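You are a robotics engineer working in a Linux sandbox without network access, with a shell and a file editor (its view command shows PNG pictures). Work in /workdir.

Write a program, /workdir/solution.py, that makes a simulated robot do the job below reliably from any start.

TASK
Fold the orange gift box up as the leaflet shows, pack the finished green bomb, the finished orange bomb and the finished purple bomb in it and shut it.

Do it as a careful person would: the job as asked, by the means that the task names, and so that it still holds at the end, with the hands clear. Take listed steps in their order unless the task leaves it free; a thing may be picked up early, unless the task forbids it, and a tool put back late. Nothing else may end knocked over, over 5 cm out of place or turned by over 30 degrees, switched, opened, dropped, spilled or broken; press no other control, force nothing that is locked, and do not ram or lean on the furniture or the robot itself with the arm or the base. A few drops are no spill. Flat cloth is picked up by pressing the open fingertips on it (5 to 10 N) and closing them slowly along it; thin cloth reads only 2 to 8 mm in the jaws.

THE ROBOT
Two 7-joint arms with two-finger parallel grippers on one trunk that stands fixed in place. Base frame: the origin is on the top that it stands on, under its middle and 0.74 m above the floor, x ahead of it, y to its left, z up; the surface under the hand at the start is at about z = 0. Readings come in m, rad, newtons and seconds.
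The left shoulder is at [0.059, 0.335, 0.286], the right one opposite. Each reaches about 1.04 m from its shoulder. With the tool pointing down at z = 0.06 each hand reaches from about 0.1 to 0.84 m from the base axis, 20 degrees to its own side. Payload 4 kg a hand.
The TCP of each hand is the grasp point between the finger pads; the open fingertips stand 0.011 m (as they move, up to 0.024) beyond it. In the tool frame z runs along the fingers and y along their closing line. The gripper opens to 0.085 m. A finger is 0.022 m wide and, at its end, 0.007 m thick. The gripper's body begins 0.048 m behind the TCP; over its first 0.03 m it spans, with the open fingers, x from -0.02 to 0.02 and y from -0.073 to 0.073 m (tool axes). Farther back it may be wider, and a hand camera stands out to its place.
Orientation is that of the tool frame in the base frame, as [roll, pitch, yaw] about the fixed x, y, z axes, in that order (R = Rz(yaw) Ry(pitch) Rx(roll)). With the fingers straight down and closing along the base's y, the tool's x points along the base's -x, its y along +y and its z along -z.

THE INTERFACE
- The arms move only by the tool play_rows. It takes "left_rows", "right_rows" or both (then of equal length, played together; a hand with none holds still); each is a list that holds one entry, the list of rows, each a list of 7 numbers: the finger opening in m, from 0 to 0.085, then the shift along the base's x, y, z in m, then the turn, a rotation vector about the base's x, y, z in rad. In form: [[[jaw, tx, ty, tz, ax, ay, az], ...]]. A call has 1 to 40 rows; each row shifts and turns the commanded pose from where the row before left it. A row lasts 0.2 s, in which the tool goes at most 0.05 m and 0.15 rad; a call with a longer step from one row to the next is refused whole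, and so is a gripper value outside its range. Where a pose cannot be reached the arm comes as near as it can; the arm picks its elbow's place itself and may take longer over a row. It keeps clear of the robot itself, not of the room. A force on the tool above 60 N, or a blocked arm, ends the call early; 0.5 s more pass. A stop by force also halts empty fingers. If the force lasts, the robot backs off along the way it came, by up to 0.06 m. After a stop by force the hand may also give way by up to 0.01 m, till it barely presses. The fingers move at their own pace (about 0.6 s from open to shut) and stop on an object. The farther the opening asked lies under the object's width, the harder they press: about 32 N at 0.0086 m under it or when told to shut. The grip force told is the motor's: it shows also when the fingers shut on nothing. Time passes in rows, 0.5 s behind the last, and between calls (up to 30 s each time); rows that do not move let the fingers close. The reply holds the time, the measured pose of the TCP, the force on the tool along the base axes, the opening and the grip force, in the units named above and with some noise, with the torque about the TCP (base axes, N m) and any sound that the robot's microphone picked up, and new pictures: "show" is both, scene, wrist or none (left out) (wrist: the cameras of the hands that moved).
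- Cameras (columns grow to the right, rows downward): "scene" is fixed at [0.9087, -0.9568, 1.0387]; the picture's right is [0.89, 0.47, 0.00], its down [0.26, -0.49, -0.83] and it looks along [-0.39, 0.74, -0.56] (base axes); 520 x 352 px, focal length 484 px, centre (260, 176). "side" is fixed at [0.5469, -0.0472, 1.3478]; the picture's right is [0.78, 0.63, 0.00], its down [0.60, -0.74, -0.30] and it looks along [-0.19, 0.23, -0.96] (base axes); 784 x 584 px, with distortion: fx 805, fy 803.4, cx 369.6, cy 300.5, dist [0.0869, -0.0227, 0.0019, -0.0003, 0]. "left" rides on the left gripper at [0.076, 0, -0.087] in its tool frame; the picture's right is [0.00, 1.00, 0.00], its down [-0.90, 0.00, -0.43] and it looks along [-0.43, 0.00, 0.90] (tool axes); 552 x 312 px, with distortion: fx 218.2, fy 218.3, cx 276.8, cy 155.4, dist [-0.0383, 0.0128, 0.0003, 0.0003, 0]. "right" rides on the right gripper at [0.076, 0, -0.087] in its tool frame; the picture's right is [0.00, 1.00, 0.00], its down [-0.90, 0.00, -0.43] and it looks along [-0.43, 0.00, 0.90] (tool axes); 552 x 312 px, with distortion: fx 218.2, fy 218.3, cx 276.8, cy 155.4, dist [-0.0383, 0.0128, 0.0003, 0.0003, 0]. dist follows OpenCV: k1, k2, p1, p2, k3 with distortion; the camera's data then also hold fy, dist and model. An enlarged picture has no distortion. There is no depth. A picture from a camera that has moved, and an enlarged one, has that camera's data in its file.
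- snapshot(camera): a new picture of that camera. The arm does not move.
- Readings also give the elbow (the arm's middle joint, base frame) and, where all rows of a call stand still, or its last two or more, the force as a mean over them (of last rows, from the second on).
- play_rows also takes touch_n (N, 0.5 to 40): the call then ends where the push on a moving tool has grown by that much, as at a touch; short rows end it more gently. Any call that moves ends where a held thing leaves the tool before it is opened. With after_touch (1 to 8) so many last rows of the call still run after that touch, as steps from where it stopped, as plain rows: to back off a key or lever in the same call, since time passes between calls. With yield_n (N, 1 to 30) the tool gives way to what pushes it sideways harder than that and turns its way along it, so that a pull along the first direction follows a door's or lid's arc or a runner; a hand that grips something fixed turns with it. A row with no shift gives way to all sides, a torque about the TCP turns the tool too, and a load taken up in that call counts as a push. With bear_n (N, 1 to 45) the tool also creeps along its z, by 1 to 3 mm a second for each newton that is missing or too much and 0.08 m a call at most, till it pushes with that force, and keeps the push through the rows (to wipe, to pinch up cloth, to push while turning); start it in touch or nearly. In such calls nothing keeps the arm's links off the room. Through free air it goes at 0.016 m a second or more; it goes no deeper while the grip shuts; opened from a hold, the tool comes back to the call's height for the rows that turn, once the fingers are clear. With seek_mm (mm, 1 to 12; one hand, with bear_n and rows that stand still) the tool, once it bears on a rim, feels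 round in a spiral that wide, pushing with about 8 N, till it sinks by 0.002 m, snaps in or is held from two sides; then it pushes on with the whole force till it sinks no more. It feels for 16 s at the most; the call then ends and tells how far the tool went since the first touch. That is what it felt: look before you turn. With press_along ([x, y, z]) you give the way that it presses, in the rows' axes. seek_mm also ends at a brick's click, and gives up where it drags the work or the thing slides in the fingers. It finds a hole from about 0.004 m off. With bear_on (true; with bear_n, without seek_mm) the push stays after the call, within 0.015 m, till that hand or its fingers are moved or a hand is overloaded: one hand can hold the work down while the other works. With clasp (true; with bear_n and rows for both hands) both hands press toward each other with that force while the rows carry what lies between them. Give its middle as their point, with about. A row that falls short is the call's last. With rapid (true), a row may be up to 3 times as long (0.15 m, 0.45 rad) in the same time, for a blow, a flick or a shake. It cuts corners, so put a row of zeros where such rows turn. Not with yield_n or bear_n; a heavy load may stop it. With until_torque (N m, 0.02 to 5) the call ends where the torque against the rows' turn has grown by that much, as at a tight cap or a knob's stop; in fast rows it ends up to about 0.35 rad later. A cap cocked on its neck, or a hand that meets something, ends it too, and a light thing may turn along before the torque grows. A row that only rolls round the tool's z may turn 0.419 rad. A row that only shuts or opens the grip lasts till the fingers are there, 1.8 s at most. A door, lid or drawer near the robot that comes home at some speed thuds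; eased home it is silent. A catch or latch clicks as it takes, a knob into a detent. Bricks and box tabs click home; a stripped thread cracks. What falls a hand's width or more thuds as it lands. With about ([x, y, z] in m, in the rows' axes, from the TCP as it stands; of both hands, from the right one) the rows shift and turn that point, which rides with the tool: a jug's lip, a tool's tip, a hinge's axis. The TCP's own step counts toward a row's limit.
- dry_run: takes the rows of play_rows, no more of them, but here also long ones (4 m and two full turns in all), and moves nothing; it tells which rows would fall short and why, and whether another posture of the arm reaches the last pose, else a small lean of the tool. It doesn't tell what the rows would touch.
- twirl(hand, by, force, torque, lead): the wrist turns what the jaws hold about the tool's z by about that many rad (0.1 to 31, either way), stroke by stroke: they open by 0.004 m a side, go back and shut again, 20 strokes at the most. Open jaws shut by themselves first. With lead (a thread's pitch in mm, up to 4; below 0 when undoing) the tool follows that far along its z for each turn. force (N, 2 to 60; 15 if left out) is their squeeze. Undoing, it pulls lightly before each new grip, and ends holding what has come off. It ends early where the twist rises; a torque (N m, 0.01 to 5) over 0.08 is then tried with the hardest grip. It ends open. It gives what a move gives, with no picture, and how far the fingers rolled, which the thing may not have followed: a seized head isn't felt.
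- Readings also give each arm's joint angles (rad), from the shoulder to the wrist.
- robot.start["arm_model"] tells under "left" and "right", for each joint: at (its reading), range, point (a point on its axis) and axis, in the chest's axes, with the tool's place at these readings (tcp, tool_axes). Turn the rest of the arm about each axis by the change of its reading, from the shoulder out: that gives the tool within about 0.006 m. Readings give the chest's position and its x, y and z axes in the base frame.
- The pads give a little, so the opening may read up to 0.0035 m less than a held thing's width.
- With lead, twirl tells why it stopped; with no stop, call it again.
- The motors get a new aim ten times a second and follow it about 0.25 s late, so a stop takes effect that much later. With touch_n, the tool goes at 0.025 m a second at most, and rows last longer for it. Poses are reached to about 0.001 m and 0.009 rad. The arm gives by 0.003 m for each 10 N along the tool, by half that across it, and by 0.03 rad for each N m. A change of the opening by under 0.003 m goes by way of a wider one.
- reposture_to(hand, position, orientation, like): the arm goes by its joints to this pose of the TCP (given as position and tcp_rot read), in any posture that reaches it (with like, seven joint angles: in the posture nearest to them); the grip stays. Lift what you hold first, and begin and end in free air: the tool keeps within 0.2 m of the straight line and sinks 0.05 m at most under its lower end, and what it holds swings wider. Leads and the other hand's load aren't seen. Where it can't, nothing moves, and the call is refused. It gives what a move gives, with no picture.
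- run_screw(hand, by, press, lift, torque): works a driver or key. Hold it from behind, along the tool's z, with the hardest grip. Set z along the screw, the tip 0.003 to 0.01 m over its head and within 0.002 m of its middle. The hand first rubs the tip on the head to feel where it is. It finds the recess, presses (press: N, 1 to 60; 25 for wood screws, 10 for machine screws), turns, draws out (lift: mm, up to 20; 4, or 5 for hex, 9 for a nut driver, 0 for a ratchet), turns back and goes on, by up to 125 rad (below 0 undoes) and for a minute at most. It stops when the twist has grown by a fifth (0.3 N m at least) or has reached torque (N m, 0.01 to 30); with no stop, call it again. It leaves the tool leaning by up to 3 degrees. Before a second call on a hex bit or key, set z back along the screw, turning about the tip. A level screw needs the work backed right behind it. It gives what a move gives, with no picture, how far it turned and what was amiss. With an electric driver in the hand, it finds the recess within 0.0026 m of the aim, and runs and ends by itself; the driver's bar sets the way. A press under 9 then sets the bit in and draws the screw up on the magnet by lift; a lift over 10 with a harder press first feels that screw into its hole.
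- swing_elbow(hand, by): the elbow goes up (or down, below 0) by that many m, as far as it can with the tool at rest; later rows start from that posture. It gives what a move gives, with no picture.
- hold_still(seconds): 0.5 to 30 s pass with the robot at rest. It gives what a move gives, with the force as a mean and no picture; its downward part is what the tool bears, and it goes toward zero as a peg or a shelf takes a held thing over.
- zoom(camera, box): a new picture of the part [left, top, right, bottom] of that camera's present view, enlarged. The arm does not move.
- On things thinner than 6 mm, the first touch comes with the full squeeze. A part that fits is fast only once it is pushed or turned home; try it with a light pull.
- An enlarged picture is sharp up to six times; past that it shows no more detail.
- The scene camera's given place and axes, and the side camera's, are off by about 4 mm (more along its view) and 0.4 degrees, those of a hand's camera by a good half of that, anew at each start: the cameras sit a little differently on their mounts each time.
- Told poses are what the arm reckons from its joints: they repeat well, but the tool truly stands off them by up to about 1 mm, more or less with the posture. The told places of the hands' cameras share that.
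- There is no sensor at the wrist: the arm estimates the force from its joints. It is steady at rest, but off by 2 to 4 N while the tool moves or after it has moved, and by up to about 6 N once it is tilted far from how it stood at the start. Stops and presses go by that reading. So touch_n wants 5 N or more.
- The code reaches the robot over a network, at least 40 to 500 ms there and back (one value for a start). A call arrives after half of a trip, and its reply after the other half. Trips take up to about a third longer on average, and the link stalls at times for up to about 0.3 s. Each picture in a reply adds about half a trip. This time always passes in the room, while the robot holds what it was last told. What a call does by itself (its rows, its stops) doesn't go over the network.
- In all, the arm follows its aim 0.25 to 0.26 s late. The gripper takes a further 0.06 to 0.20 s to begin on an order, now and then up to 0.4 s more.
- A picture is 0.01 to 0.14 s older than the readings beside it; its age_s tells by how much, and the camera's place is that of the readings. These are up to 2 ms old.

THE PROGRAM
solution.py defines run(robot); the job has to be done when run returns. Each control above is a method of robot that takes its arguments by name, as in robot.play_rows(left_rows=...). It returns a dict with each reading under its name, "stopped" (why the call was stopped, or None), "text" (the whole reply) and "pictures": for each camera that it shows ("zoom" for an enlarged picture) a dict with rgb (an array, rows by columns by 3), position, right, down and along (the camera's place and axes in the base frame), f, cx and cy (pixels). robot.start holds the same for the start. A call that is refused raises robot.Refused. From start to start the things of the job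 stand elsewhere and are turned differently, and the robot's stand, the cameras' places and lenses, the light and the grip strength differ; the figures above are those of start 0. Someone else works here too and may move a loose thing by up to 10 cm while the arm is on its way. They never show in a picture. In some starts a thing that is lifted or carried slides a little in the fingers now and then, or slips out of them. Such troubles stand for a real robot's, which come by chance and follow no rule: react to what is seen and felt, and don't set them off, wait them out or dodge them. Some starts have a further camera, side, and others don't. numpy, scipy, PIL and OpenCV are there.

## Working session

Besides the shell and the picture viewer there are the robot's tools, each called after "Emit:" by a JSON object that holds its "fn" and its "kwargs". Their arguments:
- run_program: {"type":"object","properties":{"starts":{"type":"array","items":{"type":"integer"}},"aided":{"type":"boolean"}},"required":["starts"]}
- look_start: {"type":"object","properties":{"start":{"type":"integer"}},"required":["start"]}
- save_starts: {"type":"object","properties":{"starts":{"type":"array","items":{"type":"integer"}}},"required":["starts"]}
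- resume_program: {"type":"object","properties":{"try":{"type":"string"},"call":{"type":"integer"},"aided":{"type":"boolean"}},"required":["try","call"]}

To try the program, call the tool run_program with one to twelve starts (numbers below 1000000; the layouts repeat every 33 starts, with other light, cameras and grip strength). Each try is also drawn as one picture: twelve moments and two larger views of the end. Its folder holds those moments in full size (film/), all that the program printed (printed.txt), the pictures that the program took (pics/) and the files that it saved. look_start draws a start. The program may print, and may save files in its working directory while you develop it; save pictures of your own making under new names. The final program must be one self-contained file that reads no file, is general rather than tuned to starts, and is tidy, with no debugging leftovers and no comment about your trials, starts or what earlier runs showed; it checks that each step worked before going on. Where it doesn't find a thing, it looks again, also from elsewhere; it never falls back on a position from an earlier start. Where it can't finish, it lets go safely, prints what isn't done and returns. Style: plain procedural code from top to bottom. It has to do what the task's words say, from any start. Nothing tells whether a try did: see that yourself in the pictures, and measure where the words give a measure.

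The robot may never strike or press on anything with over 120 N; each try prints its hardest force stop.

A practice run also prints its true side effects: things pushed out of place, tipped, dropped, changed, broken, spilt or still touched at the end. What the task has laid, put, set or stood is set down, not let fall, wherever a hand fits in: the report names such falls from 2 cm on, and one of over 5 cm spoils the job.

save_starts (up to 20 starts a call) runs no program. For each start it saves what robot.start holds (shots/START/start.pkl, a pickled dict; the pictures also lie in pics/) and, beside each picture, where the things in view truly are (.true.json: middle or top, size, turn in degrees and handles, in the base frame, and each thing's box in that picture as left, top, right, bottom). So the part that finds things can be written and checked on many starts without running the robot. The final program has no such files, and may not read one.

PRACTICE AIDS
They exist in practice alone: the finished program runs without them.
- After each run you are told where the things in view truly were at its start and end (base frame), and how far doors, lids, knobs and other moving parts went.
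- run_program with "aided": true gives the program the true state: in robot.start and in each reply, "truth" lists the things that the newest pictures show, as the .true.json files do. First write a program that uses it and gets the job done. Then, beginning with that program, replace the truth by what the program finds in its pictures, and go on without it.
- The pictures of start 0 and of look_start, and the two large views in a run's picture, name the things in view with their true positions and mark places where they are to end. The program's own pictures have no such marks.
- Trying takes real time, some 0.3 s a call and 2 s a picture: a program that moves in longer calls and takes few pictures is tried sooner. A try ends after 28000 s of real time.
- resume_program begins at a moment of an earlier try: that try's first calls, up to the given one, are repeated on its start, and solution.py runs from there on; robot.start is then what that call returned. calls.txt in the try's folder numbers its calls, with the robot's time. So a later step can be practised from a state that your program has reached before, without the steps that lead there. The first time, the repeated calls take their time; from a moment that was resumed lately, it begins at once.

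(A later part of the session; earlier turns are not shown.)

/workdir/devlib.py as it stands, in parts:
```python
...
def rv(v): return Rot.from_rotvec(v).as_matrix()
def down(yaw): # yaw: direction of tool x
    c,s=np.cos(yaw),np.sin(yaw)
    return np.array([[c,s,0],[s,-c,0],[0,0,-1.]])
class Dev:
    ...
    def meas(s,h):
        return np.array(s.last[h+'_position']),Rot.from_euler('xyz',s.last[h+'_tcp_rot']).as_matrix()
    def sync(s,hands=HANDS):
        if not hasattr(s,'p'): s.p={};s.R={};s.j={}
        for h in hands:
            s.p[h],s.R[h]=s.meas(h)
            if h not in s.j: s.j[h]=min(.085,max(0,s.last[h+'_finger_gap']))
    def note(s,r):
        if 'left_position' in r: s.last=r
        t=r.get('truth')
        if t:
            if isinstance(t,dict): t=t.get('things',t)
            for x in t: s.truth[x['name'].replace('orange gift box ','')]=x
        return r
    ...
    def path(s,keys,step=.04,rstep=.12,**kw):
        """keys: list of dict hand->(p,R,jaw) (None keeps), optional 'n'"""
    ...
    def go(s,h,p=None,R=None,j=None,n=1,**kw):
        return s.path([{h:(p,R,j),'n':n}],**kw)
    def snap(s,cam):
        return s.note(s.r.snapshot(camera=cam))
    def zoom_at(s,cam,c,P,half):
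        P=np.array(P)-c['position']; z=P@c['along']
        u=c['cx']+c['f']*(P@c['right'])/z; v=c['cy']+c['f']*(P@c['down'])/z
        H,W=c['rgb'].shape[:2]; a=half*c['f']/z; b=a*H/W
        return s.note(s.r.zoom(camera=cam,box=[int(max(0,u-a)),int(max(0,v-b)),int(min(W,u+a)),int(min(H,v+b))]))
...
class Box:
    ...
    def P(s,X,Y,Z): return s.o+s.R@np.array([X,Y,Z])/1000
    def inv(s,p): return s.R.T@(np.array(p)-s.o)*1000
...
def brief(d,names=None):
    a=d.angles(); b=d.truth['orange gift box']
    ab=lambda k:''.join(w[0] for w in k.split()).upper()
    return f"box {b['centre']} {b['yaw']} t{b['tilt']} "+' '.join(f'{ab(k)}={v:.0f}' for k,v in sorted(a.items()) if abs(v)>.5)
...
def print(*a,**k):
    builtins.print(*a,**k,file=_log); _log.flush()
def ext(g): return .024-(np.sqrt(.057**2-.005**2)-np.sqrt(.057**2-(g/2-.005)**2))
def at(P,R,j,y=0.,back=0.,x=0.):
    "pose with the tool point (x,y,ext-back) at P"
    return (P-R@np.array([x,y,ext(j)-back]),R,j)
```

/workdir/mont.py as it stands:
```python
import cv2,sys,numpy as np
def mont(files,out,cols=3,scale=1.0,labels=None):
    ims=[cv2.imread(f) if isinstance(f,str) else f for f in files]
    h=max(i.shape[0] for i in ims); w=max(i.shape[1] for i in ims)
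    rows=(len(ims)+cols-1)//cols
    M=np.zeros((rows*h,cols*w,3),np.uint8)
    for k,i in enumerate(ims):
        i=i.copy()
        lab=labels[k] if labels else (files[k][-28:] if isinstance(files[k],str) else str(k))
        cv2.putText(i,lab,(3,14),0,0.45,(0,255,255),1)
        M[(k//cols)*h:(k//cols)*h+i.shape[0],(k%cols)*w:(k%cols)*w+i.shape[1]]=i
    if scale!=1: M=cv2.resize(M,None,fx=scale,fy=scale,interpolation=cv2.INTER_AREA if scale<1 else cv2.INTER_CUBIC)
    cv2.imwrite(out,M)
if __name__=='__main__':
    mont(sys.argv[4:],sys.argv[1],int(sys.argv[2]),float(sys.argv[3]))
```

View /workdir/v/b.png

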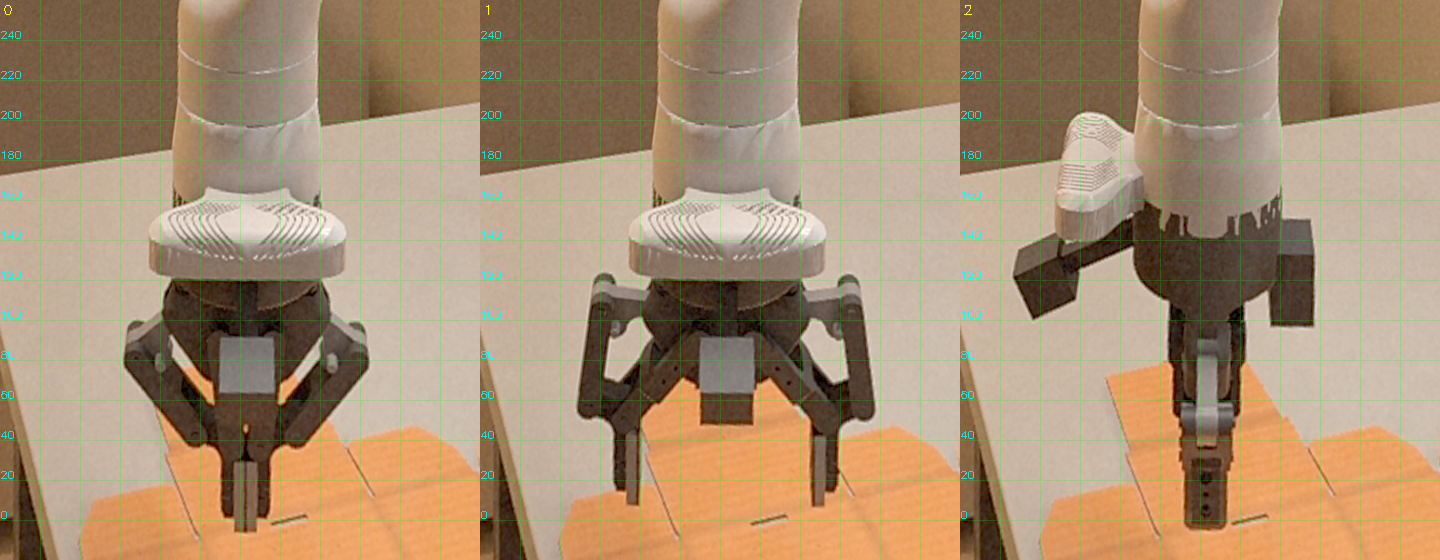

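```bash
cd /workdir
cat > lib2.py <<'E'
S=lambda a:np.sin(np.radians(a)); C=lambda a:np.cos(np.radians(a))
class W:
    def __init__(s,robot,pose=None):
        s.d=Dev(robot); s.r=robot; s.cs=robot.start['pictures'].get('scene') or robot.snapshot(camera='scene')['pictures']['scene']
        if pose: s.b=Box(*pose)
        else: s.refresh()
    def refresh(s):
        t=s.d.truth['orange gift box']; s.b=Box(t['centre'][0],t['centre'][1],np.radians(t['yaw']))
    def ori(s,yaw=-90,lean=0,fwd=0):
        return s.b.R@rv([0,np.radians(lean),0])@rv([np.radians(fwd),0,0])@down(np.radians(yaw))
    def K(s,X,Y,Z,yaw=-90,lean=0,fwd=0,gap=0,x=0,y=0):
        return at(s.b.P(X,Y,Z),s.ori(yaw,lean,fwd),gap/1000,y=y/1000,x=x/1000)
    def tip(s,h):
        p,R=s.d.meas(h); return s.b.inv(p+R[:,2]*ext(s.d.last[h+'_finger_gap'])).round(1)
    def rep(s,t,h):
        print(t,s.tip(h),(s.b.R.T@s.d.last[h+'_contact_force']).round(1),'g%.1f'%(1000*s.d.last[h+'_finger_gap']),brief(s.d))
    def mv(s,h,ks,**kw): return s.d.path([k if isinstance(k,dict) else {h:k} for k in ks],**kw)
    def touch(s,h,k,n=6):
        return s.d.path([{h:k,'step':.002}],touch_n=n)
    def hold(s,h,X,Y,n=35,**o):
        s.mv(h,[s.K(X,Y,14,**o)]); s.touch(h,s.K(X,Y,-12,**o))
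        s.d.note(s.r.play_rows(**{h+'_rows':[[[s.d.j[h]]+[0]*6]*6]},bear_n=n,bear_on=True,press_along=[0,0,-1])); s.d.sync([h])
    def look(s,X=0,Y=0,Z=60,half=.22,cam='scene'):
        c=s.cs if cam=='scene' else SIDE(s)
        s.d.zoom_at(cam,c,s.b.P(X,Y,Z),half)
    def wait(s,t): s.d.note(s.r.hold_still(seconds=t))
    def all(s):
        s.d.snap('side')
def SIDE(s):
    if not hasattr(s,'cd'): s.cd=s.d.snap('side')['pictures']['side']
    return s.cd
E
cat > e5.py <<'E'
def run(robot):
    w=W(robot,(.344,-.1855,np.radians(91))); d=w.d; K=w.K
    L,R='left','right'; X=-45
    F=lambda Y,Z,f=0,X=X:K(X,Y,Z,fwd=f,x=-11)
    d.path([{L:([.35,.3,.3],None,0.),R:(None,down(1.5),0.)},{L:K(X+70,100,150,0,30),R:F(-130,100)},{L:K(X+10,100,20,0,30),R:F(-125,15)}])
    w.hold(L,X+10,100,yaw=0,lean=30); w.rep('press',L)
    w.touch(R,F(-125,-10,2)); z0=w.tip(R)[2]
    A=lambda a,r:F(-51-r*C(a),z0+r*S(a))
    d.path([{R:F(-124,z0-3,2),'n':2},{R:F(-113,z0-3,2),'n':4}]); w.rep(' push',R)
    w.mv(R,[A(a,62) for a in range(2,46,2)]); w.rep('lift45',R)
    w.mv(R,[A(a,62) for a in range(44,19,-3)]+[A(18,70),A(15,80)]); w.rep(' rel',R)
    def curl(tb,tf):
        hy,hz=51-102*C(tb),1.2+102*S(tb); a=tb+tf
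        if a<=90: return F(hy-68*C(a)-1.2*S(a),max(3,hz+68*S(a)-14))
        return F(hy-54*C(a)-1.2*S(a),hz+54*S(a)-1.2*C(a))
    ks=[curl(t,20+.25*t) for t in range(0,85,4)]
    w.mv(R,[F(-125,8)]+ks[:8]); w.rep('curl28',R)
    w.mv(R,ks[8:]); w.rep('curl84',R); w.look()
    w.mv(R,ks[:7:-1]+[F(-110,100)]); w.rep(' back',R)
    # base down
    H=dict(fwd=35,gap=60)
    d.path([{R:K(-35,-60,150,**H)}]); 
    d.path([{L:K(60,100,150,0,30)},{L:K(150,150,200,0,10)}]); w.rep('free',L); w.look()
    w.mv(R,[K(-35,-10,75,**H),K(-35,-20,35,**H)])
    w.hold(R,-35,-20,**H); w.all(); w.rep('hold',R); w.refresh(); w.look()
    def N(tb,tl,X=109,s=96,over=14):
        hy,hz=51+68*C(tb),1.2+68*S(tb); a=tb+tl
        if a<=90: Y,Z=hy+s*C(a)+1.2*S(a)+5,hz+s*S(a)-over
        else: Y,Z=hy+(s-over)*C(a)+1.2*S(a),hz+(s-over)*S(a)-1.2*C(a)
        return K(X,Y+7,Z,0,10)
    w.mv(L,[K(150,215,160,0,10),K(112,215,120,0,10),K(109,215,72,0,10),N(34,0)]); w.rep('N',L); w.look(100,150,100,.15)
    w.mv(L,[N(*q) for q in ((38,2),(42,4),(46,7),(50,10),(55,16),(60,22),(65,29))]); w.rep('N65',L)
    w.mv(L,[N(*q) for q in ((70,36),(75,42),(80,46))]); w.rep('N80',L); w.look()
    B=lambda t,r=54,X=80:K(X,51+r*C(t)+1.2*S(t)+7,1.2+r*S(t)-1.2*C(t),0,10)
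    w.mv(L,[N(80,46,X=80),{L:N(85,40,X=80,s=45),'n':3},{L:B(92),'n':4}]); w.rep('B92',L); w.look()
    w.mv(L,[B(t) for t in range(96,126,4)]); w.rep('B124',L)
    w.mv(L,[B(t) for t in range(128,142,4)]); w.rep('B140',L)
    w.mv(L,[B(t) for t in range(142,157,2)]); w.rep('B156',L); w.look()
    w.wait(12); w.rep('held',L)
    w.mv(L,[B(t) for t in range(152,90,-6)]+[K(90,130,70,0,10),K(210,130,120,0,10)]); w.all(); w.rep('back',L); w.look()
E
cat > mk.sh <<'E'
#!/bin/bash
cat devlib.py lib2.py "$@" > solution.py
E
cat > last.sh <<'E'
#!/bin/bash
r=$(ls -d runs/* | tail -1); echo $r; cat $r/log.txt $r/*/log.txt 2>/dev/null | grep -v 'force on the tool changed' | cut -c1-${W:-220}
ls $r/pics/*${P:-zoom}.png 2>/dev/null| grep -v /000_ > /tmp/pl; [ -s /tmp/pl ] && python3 mont.py v/a.png ${1:-3} ${2:-1} $(cat /tmp/pl)
true
E
./mk.sh e5.py
```

```text
(no output)
```

Emit:
{"fn": "run_program", "kwargs": {"starts": [7], "aided": true}}

```text
start 7: the program ran to its end; ended at 77 s after 36 calls; force stops 0; side effects: giftbox is still touched; picture: runs/014_start7/film.png
truly, at the start (base frame, m): orange gift box middle [0.344, -0.185, 0.001], turned 91.0 degrees; finished green bomb middle [0.198, 0.213, 0.038], turned -178.0 degrees; orange gift box inside top [0.34, -0.185, 0.003], turned 91.0 degrees; finished orange bomb middle [0.185, 0.124, 0.038], turned 160.0 degrees; finished purple bomb middle [0.173, 0.035, 0.038], turned 177.0 degrees; orange gift box front wall middle [0.429, -0.184, 0.001], turned to 0.0 degrees (shut 90.0, open 0.0); orange gift box left front ear middle [0.429, -0.311, 0.001], turned to -0.0 degrees (shut 90.0, open 0.0); orange gift box left outer wall middle [0.346, -0.327, 0.001], turned to -0.0 degrees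 (shut 90.0, open 0.0); orange gift box back wall middle [0.258, -0.187, 0.001], turned to -0.0 degrees (shut 90.0, open 0.0); orange gift box right front ear middle [0.426, -0.057, 0.001], turned to -0.0 degrees (shut 90.0, open 0.0); orange gift box left wall top middle [0.346, -0.364, 0.001], turned to -0.0 degrees (shut 90.0, open 0.0); orange gift box left back ear middle [0.262, -0.313, 0.001], turned to 0.0 degrees (shut 90.0, open 0.0); orange gift box right outer wall middle [0.342, -0.044, 0.001], turned to -0.0 degrees (shut 90.0, open 0.0); orange gift box right inner wall middle [0.341, 0.029, 0.001], turned to -0.0 degrees (shut 90.0, open 0.0); orange gift box left inner wall middle [0.347, -0.4, 0.001], turned to -0.0 degrees (shut 90.0, open 0.0); orange gift box right wall top middle [0.341, -0.007, 0.001], turned to -0.0 degrees (shut 90.0, open 0.0)
truly, at the end (base frame, m): orange gift box middle [0.35, -0.195, 0.001], turned 90.0 degrees; finished green bomb middle [0.198, 0.213, 0.038], turned -178.0 degrees; orange gift box inside top [0.346, -0.195, 0.003], turned 90.0 degrees; finished orange bomb middle [0.185, 0.124, 0.038], turned 160.0 degrees; finished purple bomb middle [0.173, 0.035, 0.038], turned 177.0 degrees; orange gift box front wall middle [0.433, -0.195, 0.011], turned to 17.2 degrees (shut 90.0, open 0.0); orange gift box back wall middle [0.295, -0.194, 0.036], turned to 84.1 degrees (shut 90.0, open 0.0); orange gift box left front ear middle [0.432, -0.322, 0.011], turned to -0.0 degrees (shut 90.0, open 0.0); orange gift box left outer wall middle [0.349, -0.336, 0.001], turned to 0.1 degrees (shut 90.0, open 0.0); orange gift box right lid wing middle [0.276, -0.072, 0.116], turned to 1.4 degrees (shut 90.0, open 0.0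); orange gift box left back ear middle [0.29, -0.321, 0.033], turned to -11.8 degrees (shut 90.0, open 0.0); orange gift box lid middle [0.274, -0.194, 0.116], turned to -14.3 degrees (shut 90.0, open 0.0); orange gift box left wall top middle [0.349, -0.373, 0.001], turned to -0.0 degrees (shut 90.0, open 0.0); orange gift box right back ear middle [0.291, -0.068, 0.033], turned to -11.8 degrees (shut 90.0, open 0.0); gift board middle [0.185, 0.124, 0.006], turned 172.0 degrees; orange gift box right front ear middle [0.433, -0.068, 0.011], turned to -0.0 degrees (shut 90.0, open 0.0)
truly, parts that move: orange gift box front wall turns from 90 (shut) to 0 (open) degrees: 0 at the start, 0 to 41.6 on the way, 17.2 at the end; orange gift box left front ear turns from 90 (shut) to 0 (open) degrees: -0 at the start, -0 to -0 on the way, -0 at the end; orange gift box left outer wall turns from 90 (shut) to 0 (open) degrees: -0 at the start, -0 to 0.7 on the way, 0.1 at the end; orange gift box back wall turns from 90 (shut) to 0 (open) degrees: -0 at the start, -0 to 147.1 on the way, 84.1 at the end; orange gift box right front ear turns from 90 (shut) to 0 (open) degrees: -0 at the start, -0 to -0 on the way, -0 at the end; orange gift box left wall top turns from 90 (shut) to 0 (open) degrees: -0 at the start, -0 to -0 on the way, -0 at the end; orange gift box left back ear turns from 90 (shut) to 0 (open) degrees: 0 at the start, -25.9 to 0.3 on the way, -11.8 at the end; orange gift box right outer wall turns from 90 (shut) to 0 (open) degrees: -0 at the start, -0 to 0.6 on the way, 0.1 at the end
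```

```bash
cd /workdir && ./last.sh 4 .8
```

```text
runs/014_start7
press [-36.3  98.6   8. ] [ 9.9  1.4 35. ] g0.0 box [0.344, -0.186, 0.001] 91.0 t0 
 push [ -45.  -130.1   -0.6] [-1.2 -7.1  4.6] g0.0 box [0.344, -0.186, 0.001] 91.0 t0 
lift45 [ -45.4 -112.8   45.3] [ 0.5 -7.4  4.8] g0.0 box [0.344, -0.187, 0.001] 91.0 t0 FW=42
 rel [ -45.  -139.4   20. ] [1.1 3.  0.1] g0.0 box [0.344, -0.187, 0.001] 91.0 t0 FW=18
curl28 [-45.2 -90.8  91. ] [-1.5 -3.3 -0.6] g0.0 box [0.34, -0.187, 0.021] 91.0 t23 BW=23 FW=35
curl84 [-44.9  51.7 149.5] [ -3.5 -15.2   0.5] g0.0 box [0.299, -0.187, 0.052] 91.0 t82 BW=82 FW=37 LOW=1
 back [ -44.9 -120.9   99.4] [-0.8  1.8 -2.1] g0.0 box [0.334, -0.187, 0.031] 91.0 t36 BW=36 FW=18 LOW=1
free [150.6 151.9 182.2] [1.4 0.6 1.4] g0.0 box [0.334, -0.187, 0.031] 91.0 t36 BW=36 FW=18 LOW=1 ROW=1
hold [-34.9 -20.    8. ] [-0.9  5.  34. ] g64.8 box [0.344, -0.187, 0.001] 91.0 t0 BW=32 FW=18
N [109.6 201.3  60.8] [1.  0.7 0.3] g0.0 box [0.344, -0.187, 0.001] 91.0 t0 BW=32 FW=18
N65 [110.   84.1 127.3] [-1.1  1.9  2.6] g0.0 box [0.345, -0.187, 0.001] 91.0 t0 BW=80 FW=18 L=6 RLW=2
N80 [110.2  24.2 117.4] [1.7 0.4 3.3] g0.0 box [0.345, -0.187, 0.001] 91.0 t0 BW=104 FW=18 L=6 RLW=2
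B92 [80.7 59.6 37.3] [-0.4  2.3  2.2] g0.0 box [0.343, -0.195, 0.001] 93.0 t0 BW=114 FW=17 L=5 RLW=3 ROW=1
B124 [81.6 35.3 30.6] [5.3 8.7 9.9] g0.0 box [0.344, -0.195, 0.001] 92.0 t0 BW=132 FW=17 L=-12 RLW=2
B140 [82.1 26.8 26.6] [ 7.8 16.4 22. ] g0.0 box [0.346, -0.194, 0.001] 91.0 t0 BW=139 FW=17 LBE=-5 L=-23 RBE=-5 RLW=5
B156 [81.4 21.3 22.4] [15.2 22.3 37.8] g0.0 box [0.348, -0.194, 0.001] 90.0 t0 BW=145 FW=17 LBE=-19 L=-32 RBE=-19 RLW=4
held [80.6 18.8 21. ] [10.9 18.5 34.7] g0.0 box [0.35, -0.195, 0.001] 90.0 t0 BW=147 FW=17 LBE=-26 L=-36 RBE=-26 RLW=4
back [211.4 131.9 101.8] [-0.5 -2.3  3.2] g0.0 box [0.35, -0.195, 0.001] 90.0 t0 BW=84 FW=17 LBE=-12 L=-14 RBE=-12 RLW=1
```

View /workdir/v/a.png

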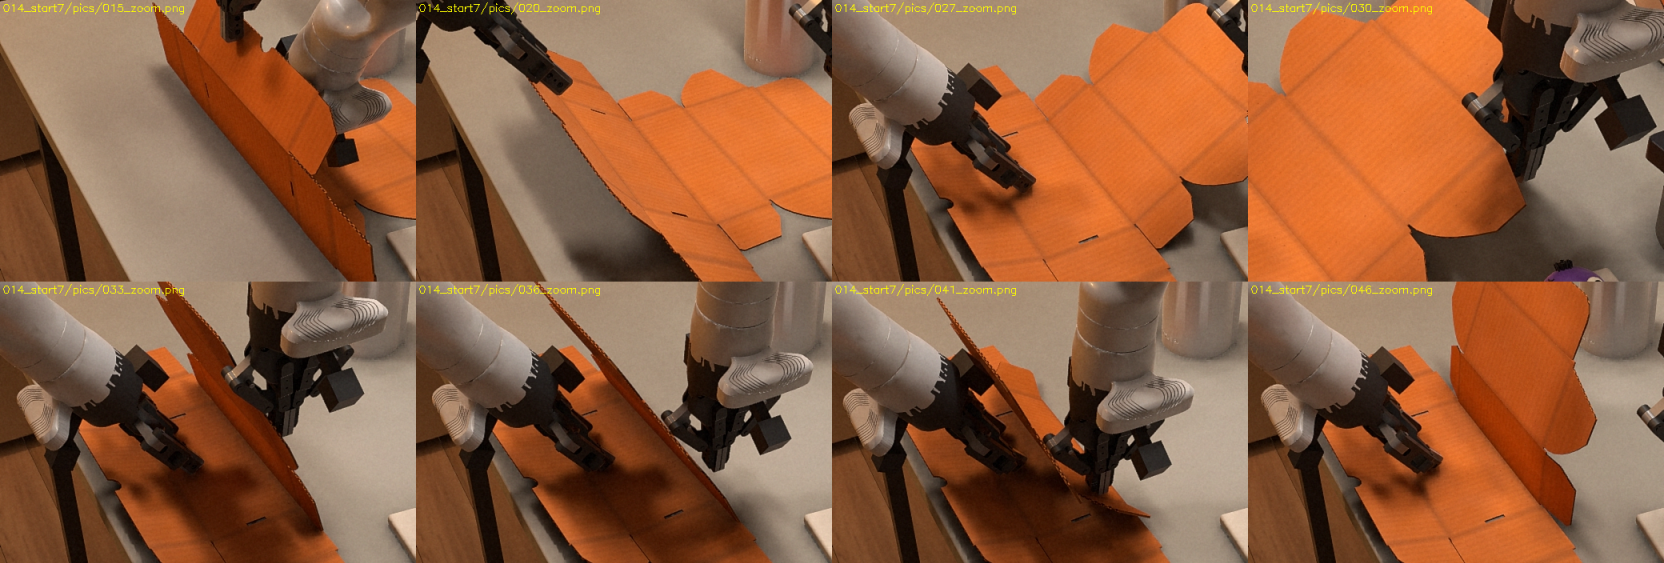

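```bash
cd /workdir && tail -4 runs/014_start7/calls.txt | cut -c1-150
cat >> lib2.py <<'E'
def letgo(w,h,up=.04):
    w.d.go(h,w.d.p[h]+[0,0,up],n=3); w.d.path([{h:(None,None,None),'n':1}]); w.d.sync([h])
def ear(w,h,s,t,top=160,wait=2,lean=50):
    def E(e,rho=None):
        rho=rho or np.interp(e,[90,150],[30,38]); off=11*abs(C(e))+4.5*abs(S(e))+1.25
        return w.K(s*(104+rho*C(e)+off*S(e)),t*(51-rho*S(e)+off*C(e)),15,lean=s*lean)
    w.mv(h,[w.K(s*185,t*20,22,lean=s*lean),w.K(s*180,t*100,18,lean=s*lean)]+[E(e) for e in range(-45,top+1,15)]+[{h:E(top),'n':1+int(wait*5)}]); w.rep('ear',h)
    w.mv(h,[E(e) for e in range(top-15,60,-20)]+[w.K(s*185,t*20,22,lean=s*lean)]); w.rep(' rel',h)
def chain(t1,psi,d):
    T=np.array([107+68.5*C(t1),1.25+68.5*S(t1)]); a=t1+psi
    return T+5.9*np.array([C(t1+psi/2),S(t1+psi/2)])+d*np.array([C(a),S(a)])+1.25*np.array([S(a),-C(a)])
def outer(t1,l,off=0): return np.array([107+l*C(t1),1.25+l*S(t1)])+(1.25+off)*np.array([S(t1),-C(t1)])
def two(w,s,I,O,Y,fwd=0):
    v=O-I; g=np.linalg.norm(v); m=(I+O)/2
    return w.K(s*m[0],Y,m[1],lean=s*np.degrees(np.arctan2(-v[1],v[0])),fwd=fwd,gap=g)
E
cat > e6.py <<'E'
def run(robot):
    w=W(robot,(.35,-.195,np.radians(90))); d=w.d; K=w.K
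    L,R='left','right'; w.all()
    letgo(w,R); H=dict(fwd=15,gap=70)
    w.mv(R,[K(-45,20,40,**H)]); w.hold(R,-45,28,**H); w.rep('hold',R)
    X=65; F=lambda Y,Z:K(X,Y,Z,lean=20,x=-11)
    def Q(a):
        if a<=90: return F(-51-68*C(a)-1.2*S(a),max(5,68*S(a)-14))
        return F(-51-54*C(a)-1.2*S(a),3+54*S(a)-1.2*C(a))
    w.mv(L,[K(230,100,120,lean=20),K(210,-130,120,lean=20),F(-130,60),F(-130,8)]+[Q(a) for a in range(17,140,8)]+[Q(a) for a in range(141,166,4)]); w.rep('over',L)
    w.wait(10); w.rep('held',L); w.look()
    w.mv(L,[Q(a) for a in range(160,60,-12)]+[F(-110,50)]); w.rep('rel',L)
    w.mv(L,[K(200,-110,50,lean=50)]); w.refresh()
    ear(w,L,1,-1); w.look(100,0,50,.15)
    ear(w,L,1,1); w.look(100,0,50,.15); w.refresh()
    s=1; Y=-25; G=lambda X,Z,f=0:K(s*X,Y,Z,lean=-s*f,y=s*7)
    w.mv(L,[K(230,0,60,lean=40),G(256,30),G(256,12)]); w.touch(L,G(255,-10,2)); z0=w.tip(L)[2]
    A=lambda p,r=61:G(175.5+5.9*C(p/2)+r*C(p),z0+5.9*S(p/2)+r*S(p))
    d.path([{L:G(253,z0-3,2),'n':2},{L:G(242.5,z0-3,2),'n':4}]); w.rep(' push',L)
    w.mv(L,[A(a) for a in range(2,41,2)]); w.rep('lift40',L); w.look(220,0,40,.1)
    w.mv(L,[A(a) for a in range(42,81,3)]); w.rep('lift80',L)
    w.mv(L,[A(a) for a in range(76,34,-5)]+[A(32,70),A(28,85)]); w.rep(' rel',L)
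    Y=-10
    def B(t1,p):
        x,z=chain(t1,p,67); return K(s*x,Y,z-14,y=s*13)
    w.mv(L,[K(s*275,Y,15)]+[B(t,30+t*.4) for t in range(0,41,5)]); w.rep('b',L)
    x,z=chain(55,60,55); w.mv(L,[{L:K(s*x,Y,z,lean=s*15,gap=20,y=s*17),'n':5}]); w.rep('c',L); w.look(130,0,60,.13)
    for t1,p,dd,l,off in ((55,90,45,60,15),(60,95,45,55,0),(75,100,43,52,0),(90,105,42,50,0),(90,125,40,48,0),(90,140,40,41,0)):
        w.mv(L,[{L:two(w,s,chain(t1,p,dd),outer(t1,l,off),Y),'n':5}]); w.rep(f'roll{t1},{p}',L)
        if p in (90,105,140): w.look(130,0,60,.13)
    w.mv(L,[{L:K(s*108.3,Y,30,gap=22,y=-s*11),'n':4}]); w.rep('h',L)
    r=w.mv(L,[{L:K(s*108.3,Y,22,gap=8,y=-s*4),'n':4},{L:K(s*104,Y,22,gap=0),'n':4}]); w.rep('pinch',L); print(r['text'][-300:]); w.look(130,0,60,.13)
    w.mv(L,[{L:K(s*104,Y,22,gap=25),'n':4},K(s*104,Y,130,gap=25),K(s*200,Y,150,gap=25)]); w.rep('off',L); w.look(100,0,50,.15); w.look(100,0,50,.15,'side')
E
./mk.sh e6.py
```

```text
33 73.0 s hold_still
34 76.9 s play_rows
35 77.0 s snapshot
36 77.1 s zoom
```

Emit:
{"fn": "resume_program", "kwargs": {"try": "014_start7", "call": 34, "aided": true}}

```text
start 7: the program ran to its end; ended at 140 s after 46 calls; force stops 0; side effects: giftbox is still touched; picture: runs/015_start7/film.png
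truly, at the start (base frame, m): orange gift box middle [0.344, -0.185, 0.001], turned 91.0 degrees; finished green bomb middle [0.198, 0.213, 0.038], turned -178.0 degrees; orange gift box inside top [0.34, -0.185, 0.003], turned 91.0 degrees; finished orange bomb middle [0.185, 0.124, 0.038], turned 160.0 degrees; finished purple bomb middle [0.173, 0.035, 0.038], turned 177.0 degrees; orange gift box front wall middle [0.429, -0.184, 0.001], turned to 0.0 degrees (shut 90.0, open 0.0); orange gift box left front ear middle [0.429, -0.311, 0.001], turned to -0.0 degrees (shut 90.0, open 0.0); orange gift box left outer wall middle [0.346, -0.327, 0.001], turned to -0.0 degrees (shut 90.0, open 0.0); orange gift box back wall middle [0.258, -0.187, 0.001], turned to -0.0 degrees (shut 90.0, open 0.0); orange gift box right front ear middle [0.426, -0.057, 0.001], turned to -0.0 degrees (shut 90.0, open 0.0); orange gift box left wall top middle [0.346, -0.364, 0.001], turned to -0.0 degrees (shut 90.0, open 0.0); orange gift box left back ear middle [0.262, -0.313, 0.001], turned to 0.0 degrees (shut 90.0, open 0.0); orange gift box right outer wall middle [0.342, -0.044, 0.001], turned to -0.0 degrees (shut 90.0, open 0.0); orange gift box right inner wall middle [0.341, 0.029, 0.001], turned to -0.0 degrees (shut 90.0, open 0.0); orange gift box left inner wall middle [0.347, -0.4, 0.001], turned to -0.0 degrees (shut 90.0, open 0.0); orange gift box right wall top middle [0.341, -0.007, 0.001], turned to -0.0 degrees (shut 90.0, open 0.0)
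truly, at the end (base frame, m): orange gift box middle [0.351, -0.195, 0.001], turned 90.0 degrees; finished green bomb middle [0.198, 0.213, 0.038], turned -178.0 degrees; orange gift box inside top [0.347, -0.195, 0.003], turned 90.0 degrees; finished orange bomb middle [0.185, 0.124, 0.038], turned 160.0 degrees; finished purple bomb middle [0.173, 0.035, 0.038], turned 177.0 degrees; orange gift box back wall middle [0.296, -0.195, 0.035], turned to 83.6 degrees (shut 90.0, open 0.0); orange gift box left back ear middle [0.291, -0.321, 0.033], turned to -11.7 degrees (shut 90.0, open 0.0); orange gift box left outer wall middle [0.351, -0.337, 0.001], turned to 0.0 degrees (shut 90.0, open 0.0); orange gift box front wall middle [0.435, -0.195, 0.011], turned to 17.2 degrees (shut 90.0, open 0.0); orange gift box lid middle [0.274, -0.195, 0.116], turned to -14.4 degrees (shut 90.0, open 0.0); orange gift box left front ear middle [0.433, -0.322, 0.011], turned to -0.0 degrees (shut 90.0, open 0.0); orange gift box left lid wing middle [0.274, -0.318, 0.116], turned to 0.4 degrees (shut 90.0, open 0.0); orange gift box left wall top middle [0.35, -0.374, 0.001], turned to -0.0 degrees (shut 90.0, open 0.0); gift board middle [0.185, 0.124, 0.006], turned 172.0 degrees; orange gift box left inner wall middle [0.35, -0.41, 0.001], turned to -0.0 degrees (shut 90.0, open 0.0); orange gift box right back ear middle [0.292, -0.069, 0.033], turned to -11.7 degrees (shut 90.0, open 0.0)
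truly, parts that move: orange gift box front wall turns from 90 (shut) to 0 (open) degrees: 0 at the start, 0 to 41.6 on the way, 17.2 at the end; orange gift box left front ear turns from 90 (shut) to 0 (open) degrees: -0 at the start, -0 to -0 on the way, -0 at the end; orange gift box left outer wall turns from 90 (shut) to 0 (open) degrees: -0 at the start, -0 to 0.7 on the way, 0 at the end; orange gift box back wall turns from 90 (shut) to 0 (open) degrees: -0 at the start, -0 to 147.1 on the way, 83.6 at the end; orange gift box right front ear turns from 90 (shut) to 0 (open) degrees: -0 at the start, -0 to -0 on the way, -0 at the end; orange gift box left wall top turns from 90 (shut) to 0 (open) degrees: -0 at the start, -0 to -0 on the way, -0 at the end; orange gift box left back ear turns from 90 (shut) to 0 (open) degrees: 0 at the start, -25.9 to 0.3 on the way, -11.7 at the end; orange gift box right outer wall turns from 90 (shut) to 0 (open) degrees: -0 at the start, -0 to 0.6 on the way, 0 at the end
```

```bash
cd /workdir && ./last.sh 4 .8
```

```text
runs/015_start7
hold [-44.4  27.7   5. ] [ 0.8  6.5 34.8] g77.3 box [0.35, -0.195, 0.001] 90.0 t0 BW=84 FW=17 LBE=-12 L=-14 RBE=-12 RLW=1
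over [224.7 141.8  81.2] [0.1 0.5 2.6] g0.0 box [0.35, -0.195, 0.001] 90.0 t0 BW=84 FW=17 LBE=-12 L=-14 RBE=-12 RLW=1
held [224.7 141.8  81.3] [-0.8 -0.6  3.3] g0.0 box [0.35, -0.195, 0.001] 90.0 t0 BW=84 FW=17 LBE=-12 L=-14 RBE=-12 RLW=1
rel [225.  115.8 113.9] [-0.5  1.8 -0.4] g0.0 box [0.35, -0.195, 0.001] 90.0 t0 BW=84 FW=17 LBE=-12 L=-14 RBE=-12 RLW=1
ear [263.6 118.4 111.6] [ 2.4 -1.5  1.8] g0.0 box [0.35, -0.195, 0.001] 90.0 t0 BW=84 FW=17 LBE=-12 L=-14 RBE=-12 RLW=1
 rel [264.1 119.4 111.7] [1.2 0.  1.6] g0.0 box [0.35, -0.195, 0.001] 90.0 t0 BW=84 FW=17 LBE=-12 L=-14 RBE=-12 RLW=1
ear [264.  120.6 111.7] [ 0.6 -1.6  1.6] g0.0 box [0.35, -0.195, 0.001] 90.0 t0 BW=84 FW=17 LBE=-12 L=-14 RBE=-12 RLW=1
 rel [273.6 113.6 111.7] [-0.4 -0.6  3.1] g0.0 box [0.35, -0.195, 0.001] 90.0 t0 BW=84 FW=17 LBE=-12 L=-14 RBE=-12 RLW=1
 push [304.3 102.5 180.1] [-0.   0.2  2.6] g0.0 box [0.35, -0.195, 0.001] 90.0 t0 BW=84 FW=17 LBE=-12 L=-14 RBE=-12 RLW=1
lift40 [297.6 104.9 210.6] [1.2 0.5 0.4] g0.0 box [0.35, -0.195, 0.001] 90.0 t0 BW=84 FW=17 LBE=-12 L=-14 RBE=-12 RLW=1
lift80 [283.9 106.5 222.6] [2.  0.8 1.6] g0.0 box [0.35, -0.195, 0.001] 90.0 t0 BW=84 FW=17 LBE=-12 L=-14 RBE=-12 RLW=1
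 rel [347.6 106.7 199.9] [-0.3  0.6  3. ] g0.0 box [0.351, -0.195, 0.001] 90.0 t0 BW=84 FW=17 LBE=-12 L=-14 RBE=-12 RLW=1
b [352.8 112.6 128.7] [0.7 0.5 3.5] g0.0 box [0.351, -0.195, 0.001] 90.0 t0 BW=84 FW=17 LBE=-12 L=-14 RBE=-12 RLW=1
c [351.5 112.6 128.6] [ 1.5 -0.6  1.3] g3.8 box [0.351, -0.195, 0.001] 90.0 t0 BW=84 FW=17 LBE=-12 L=-14 RBE=-12 RLW=1
roll55,90 [351.1 112.  129.4] [3.3 0.7 1.3] g30.1 box [0.351, -0.195, 0.001] 90.0 t0 BW=84 FW=17 LBE=-12 L=-14 RBE=-12 RLW=1
roll60,95 [340.9 112.6 137.1] [2.3 1.  3. ] g52.5 box [0.351, -0.195, 0.001] 90.0 t0 BW=84 FW=17 LBE=-12 L=-14 RBE=-12 RLW=1
roll75,100 [325.2 112.1 136.1] [1.2 0.2 1.4] g50.8 box [0.351, -0.195, 0.001] 90.0 t0 BW=84 FW=17 LBE=-12 L=-14 RBE=-12 RLW=1
roll90,105 [313.6 114.6 133.4] [-0.   0.5  1.6] g49.7 box [0.351, -0.195, 0.001] 90.0 t0 BW=84 FW=17 LBE=-12 L=-14 RBE=-12 RLW=1
roll90,125 [318.3 120.2 127.9] [0.1 2.3 1.5] g39.9 box [0.351, -0.195, 0.001] 90.0 t0 BW=84 FW=17 LBE=-12 L=-14 RBE=-12 RLW=1
roll90,140 [321.2 120.8 121.8] [-0.8  0.3  2.3] g33.3 box [0.351, -0.195, 0.001] 90.0 t0 BW=84 FW=17 LBE=-12 L=-14 RBE=-12 RLW=1
h [327.2 120.5 109.4] [-1.2 -0.4  0.4] g22.4 box [0.351, -0.195, 0.001] 90.0 t0 BW=84 FW=17 LBE=-12 L=-14 RBE=-12 RLW=1
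pinch [333.8 120.3 101.8] [-0.7  1.6  1.8] g0.0 box [0.351, -0.195, 0.001] 90.0 t0 BW=84 FW=17 LBE=-12 L=-14 RBE=-12 RLW=1
_force: 15.9
right_joint angles: [0.075, 0.688, -0.243, 2.159, 0.155, 0.557, -0.422]
right_elbow: [0.326, -0.315, 0.6119]
left joints allow a turn about the tool's z of: [0.0, -6.283]
chest position: [0.0001, -0.0, 0.2859]
chest axes: [[1.0, 0.0, 0.0004], [0.0, 1.0, -0.0003], [-0.0004, 0.0003, 1.0]]
off [334.4 121.6 149.3] [-0.8 -0.1  1.6] g24.8 box [0.351, -0.195, 0.001] 90.0 t0 BW=84 FW=17 LBE=-12 L=-14 RBE=-12 RLW=1
```

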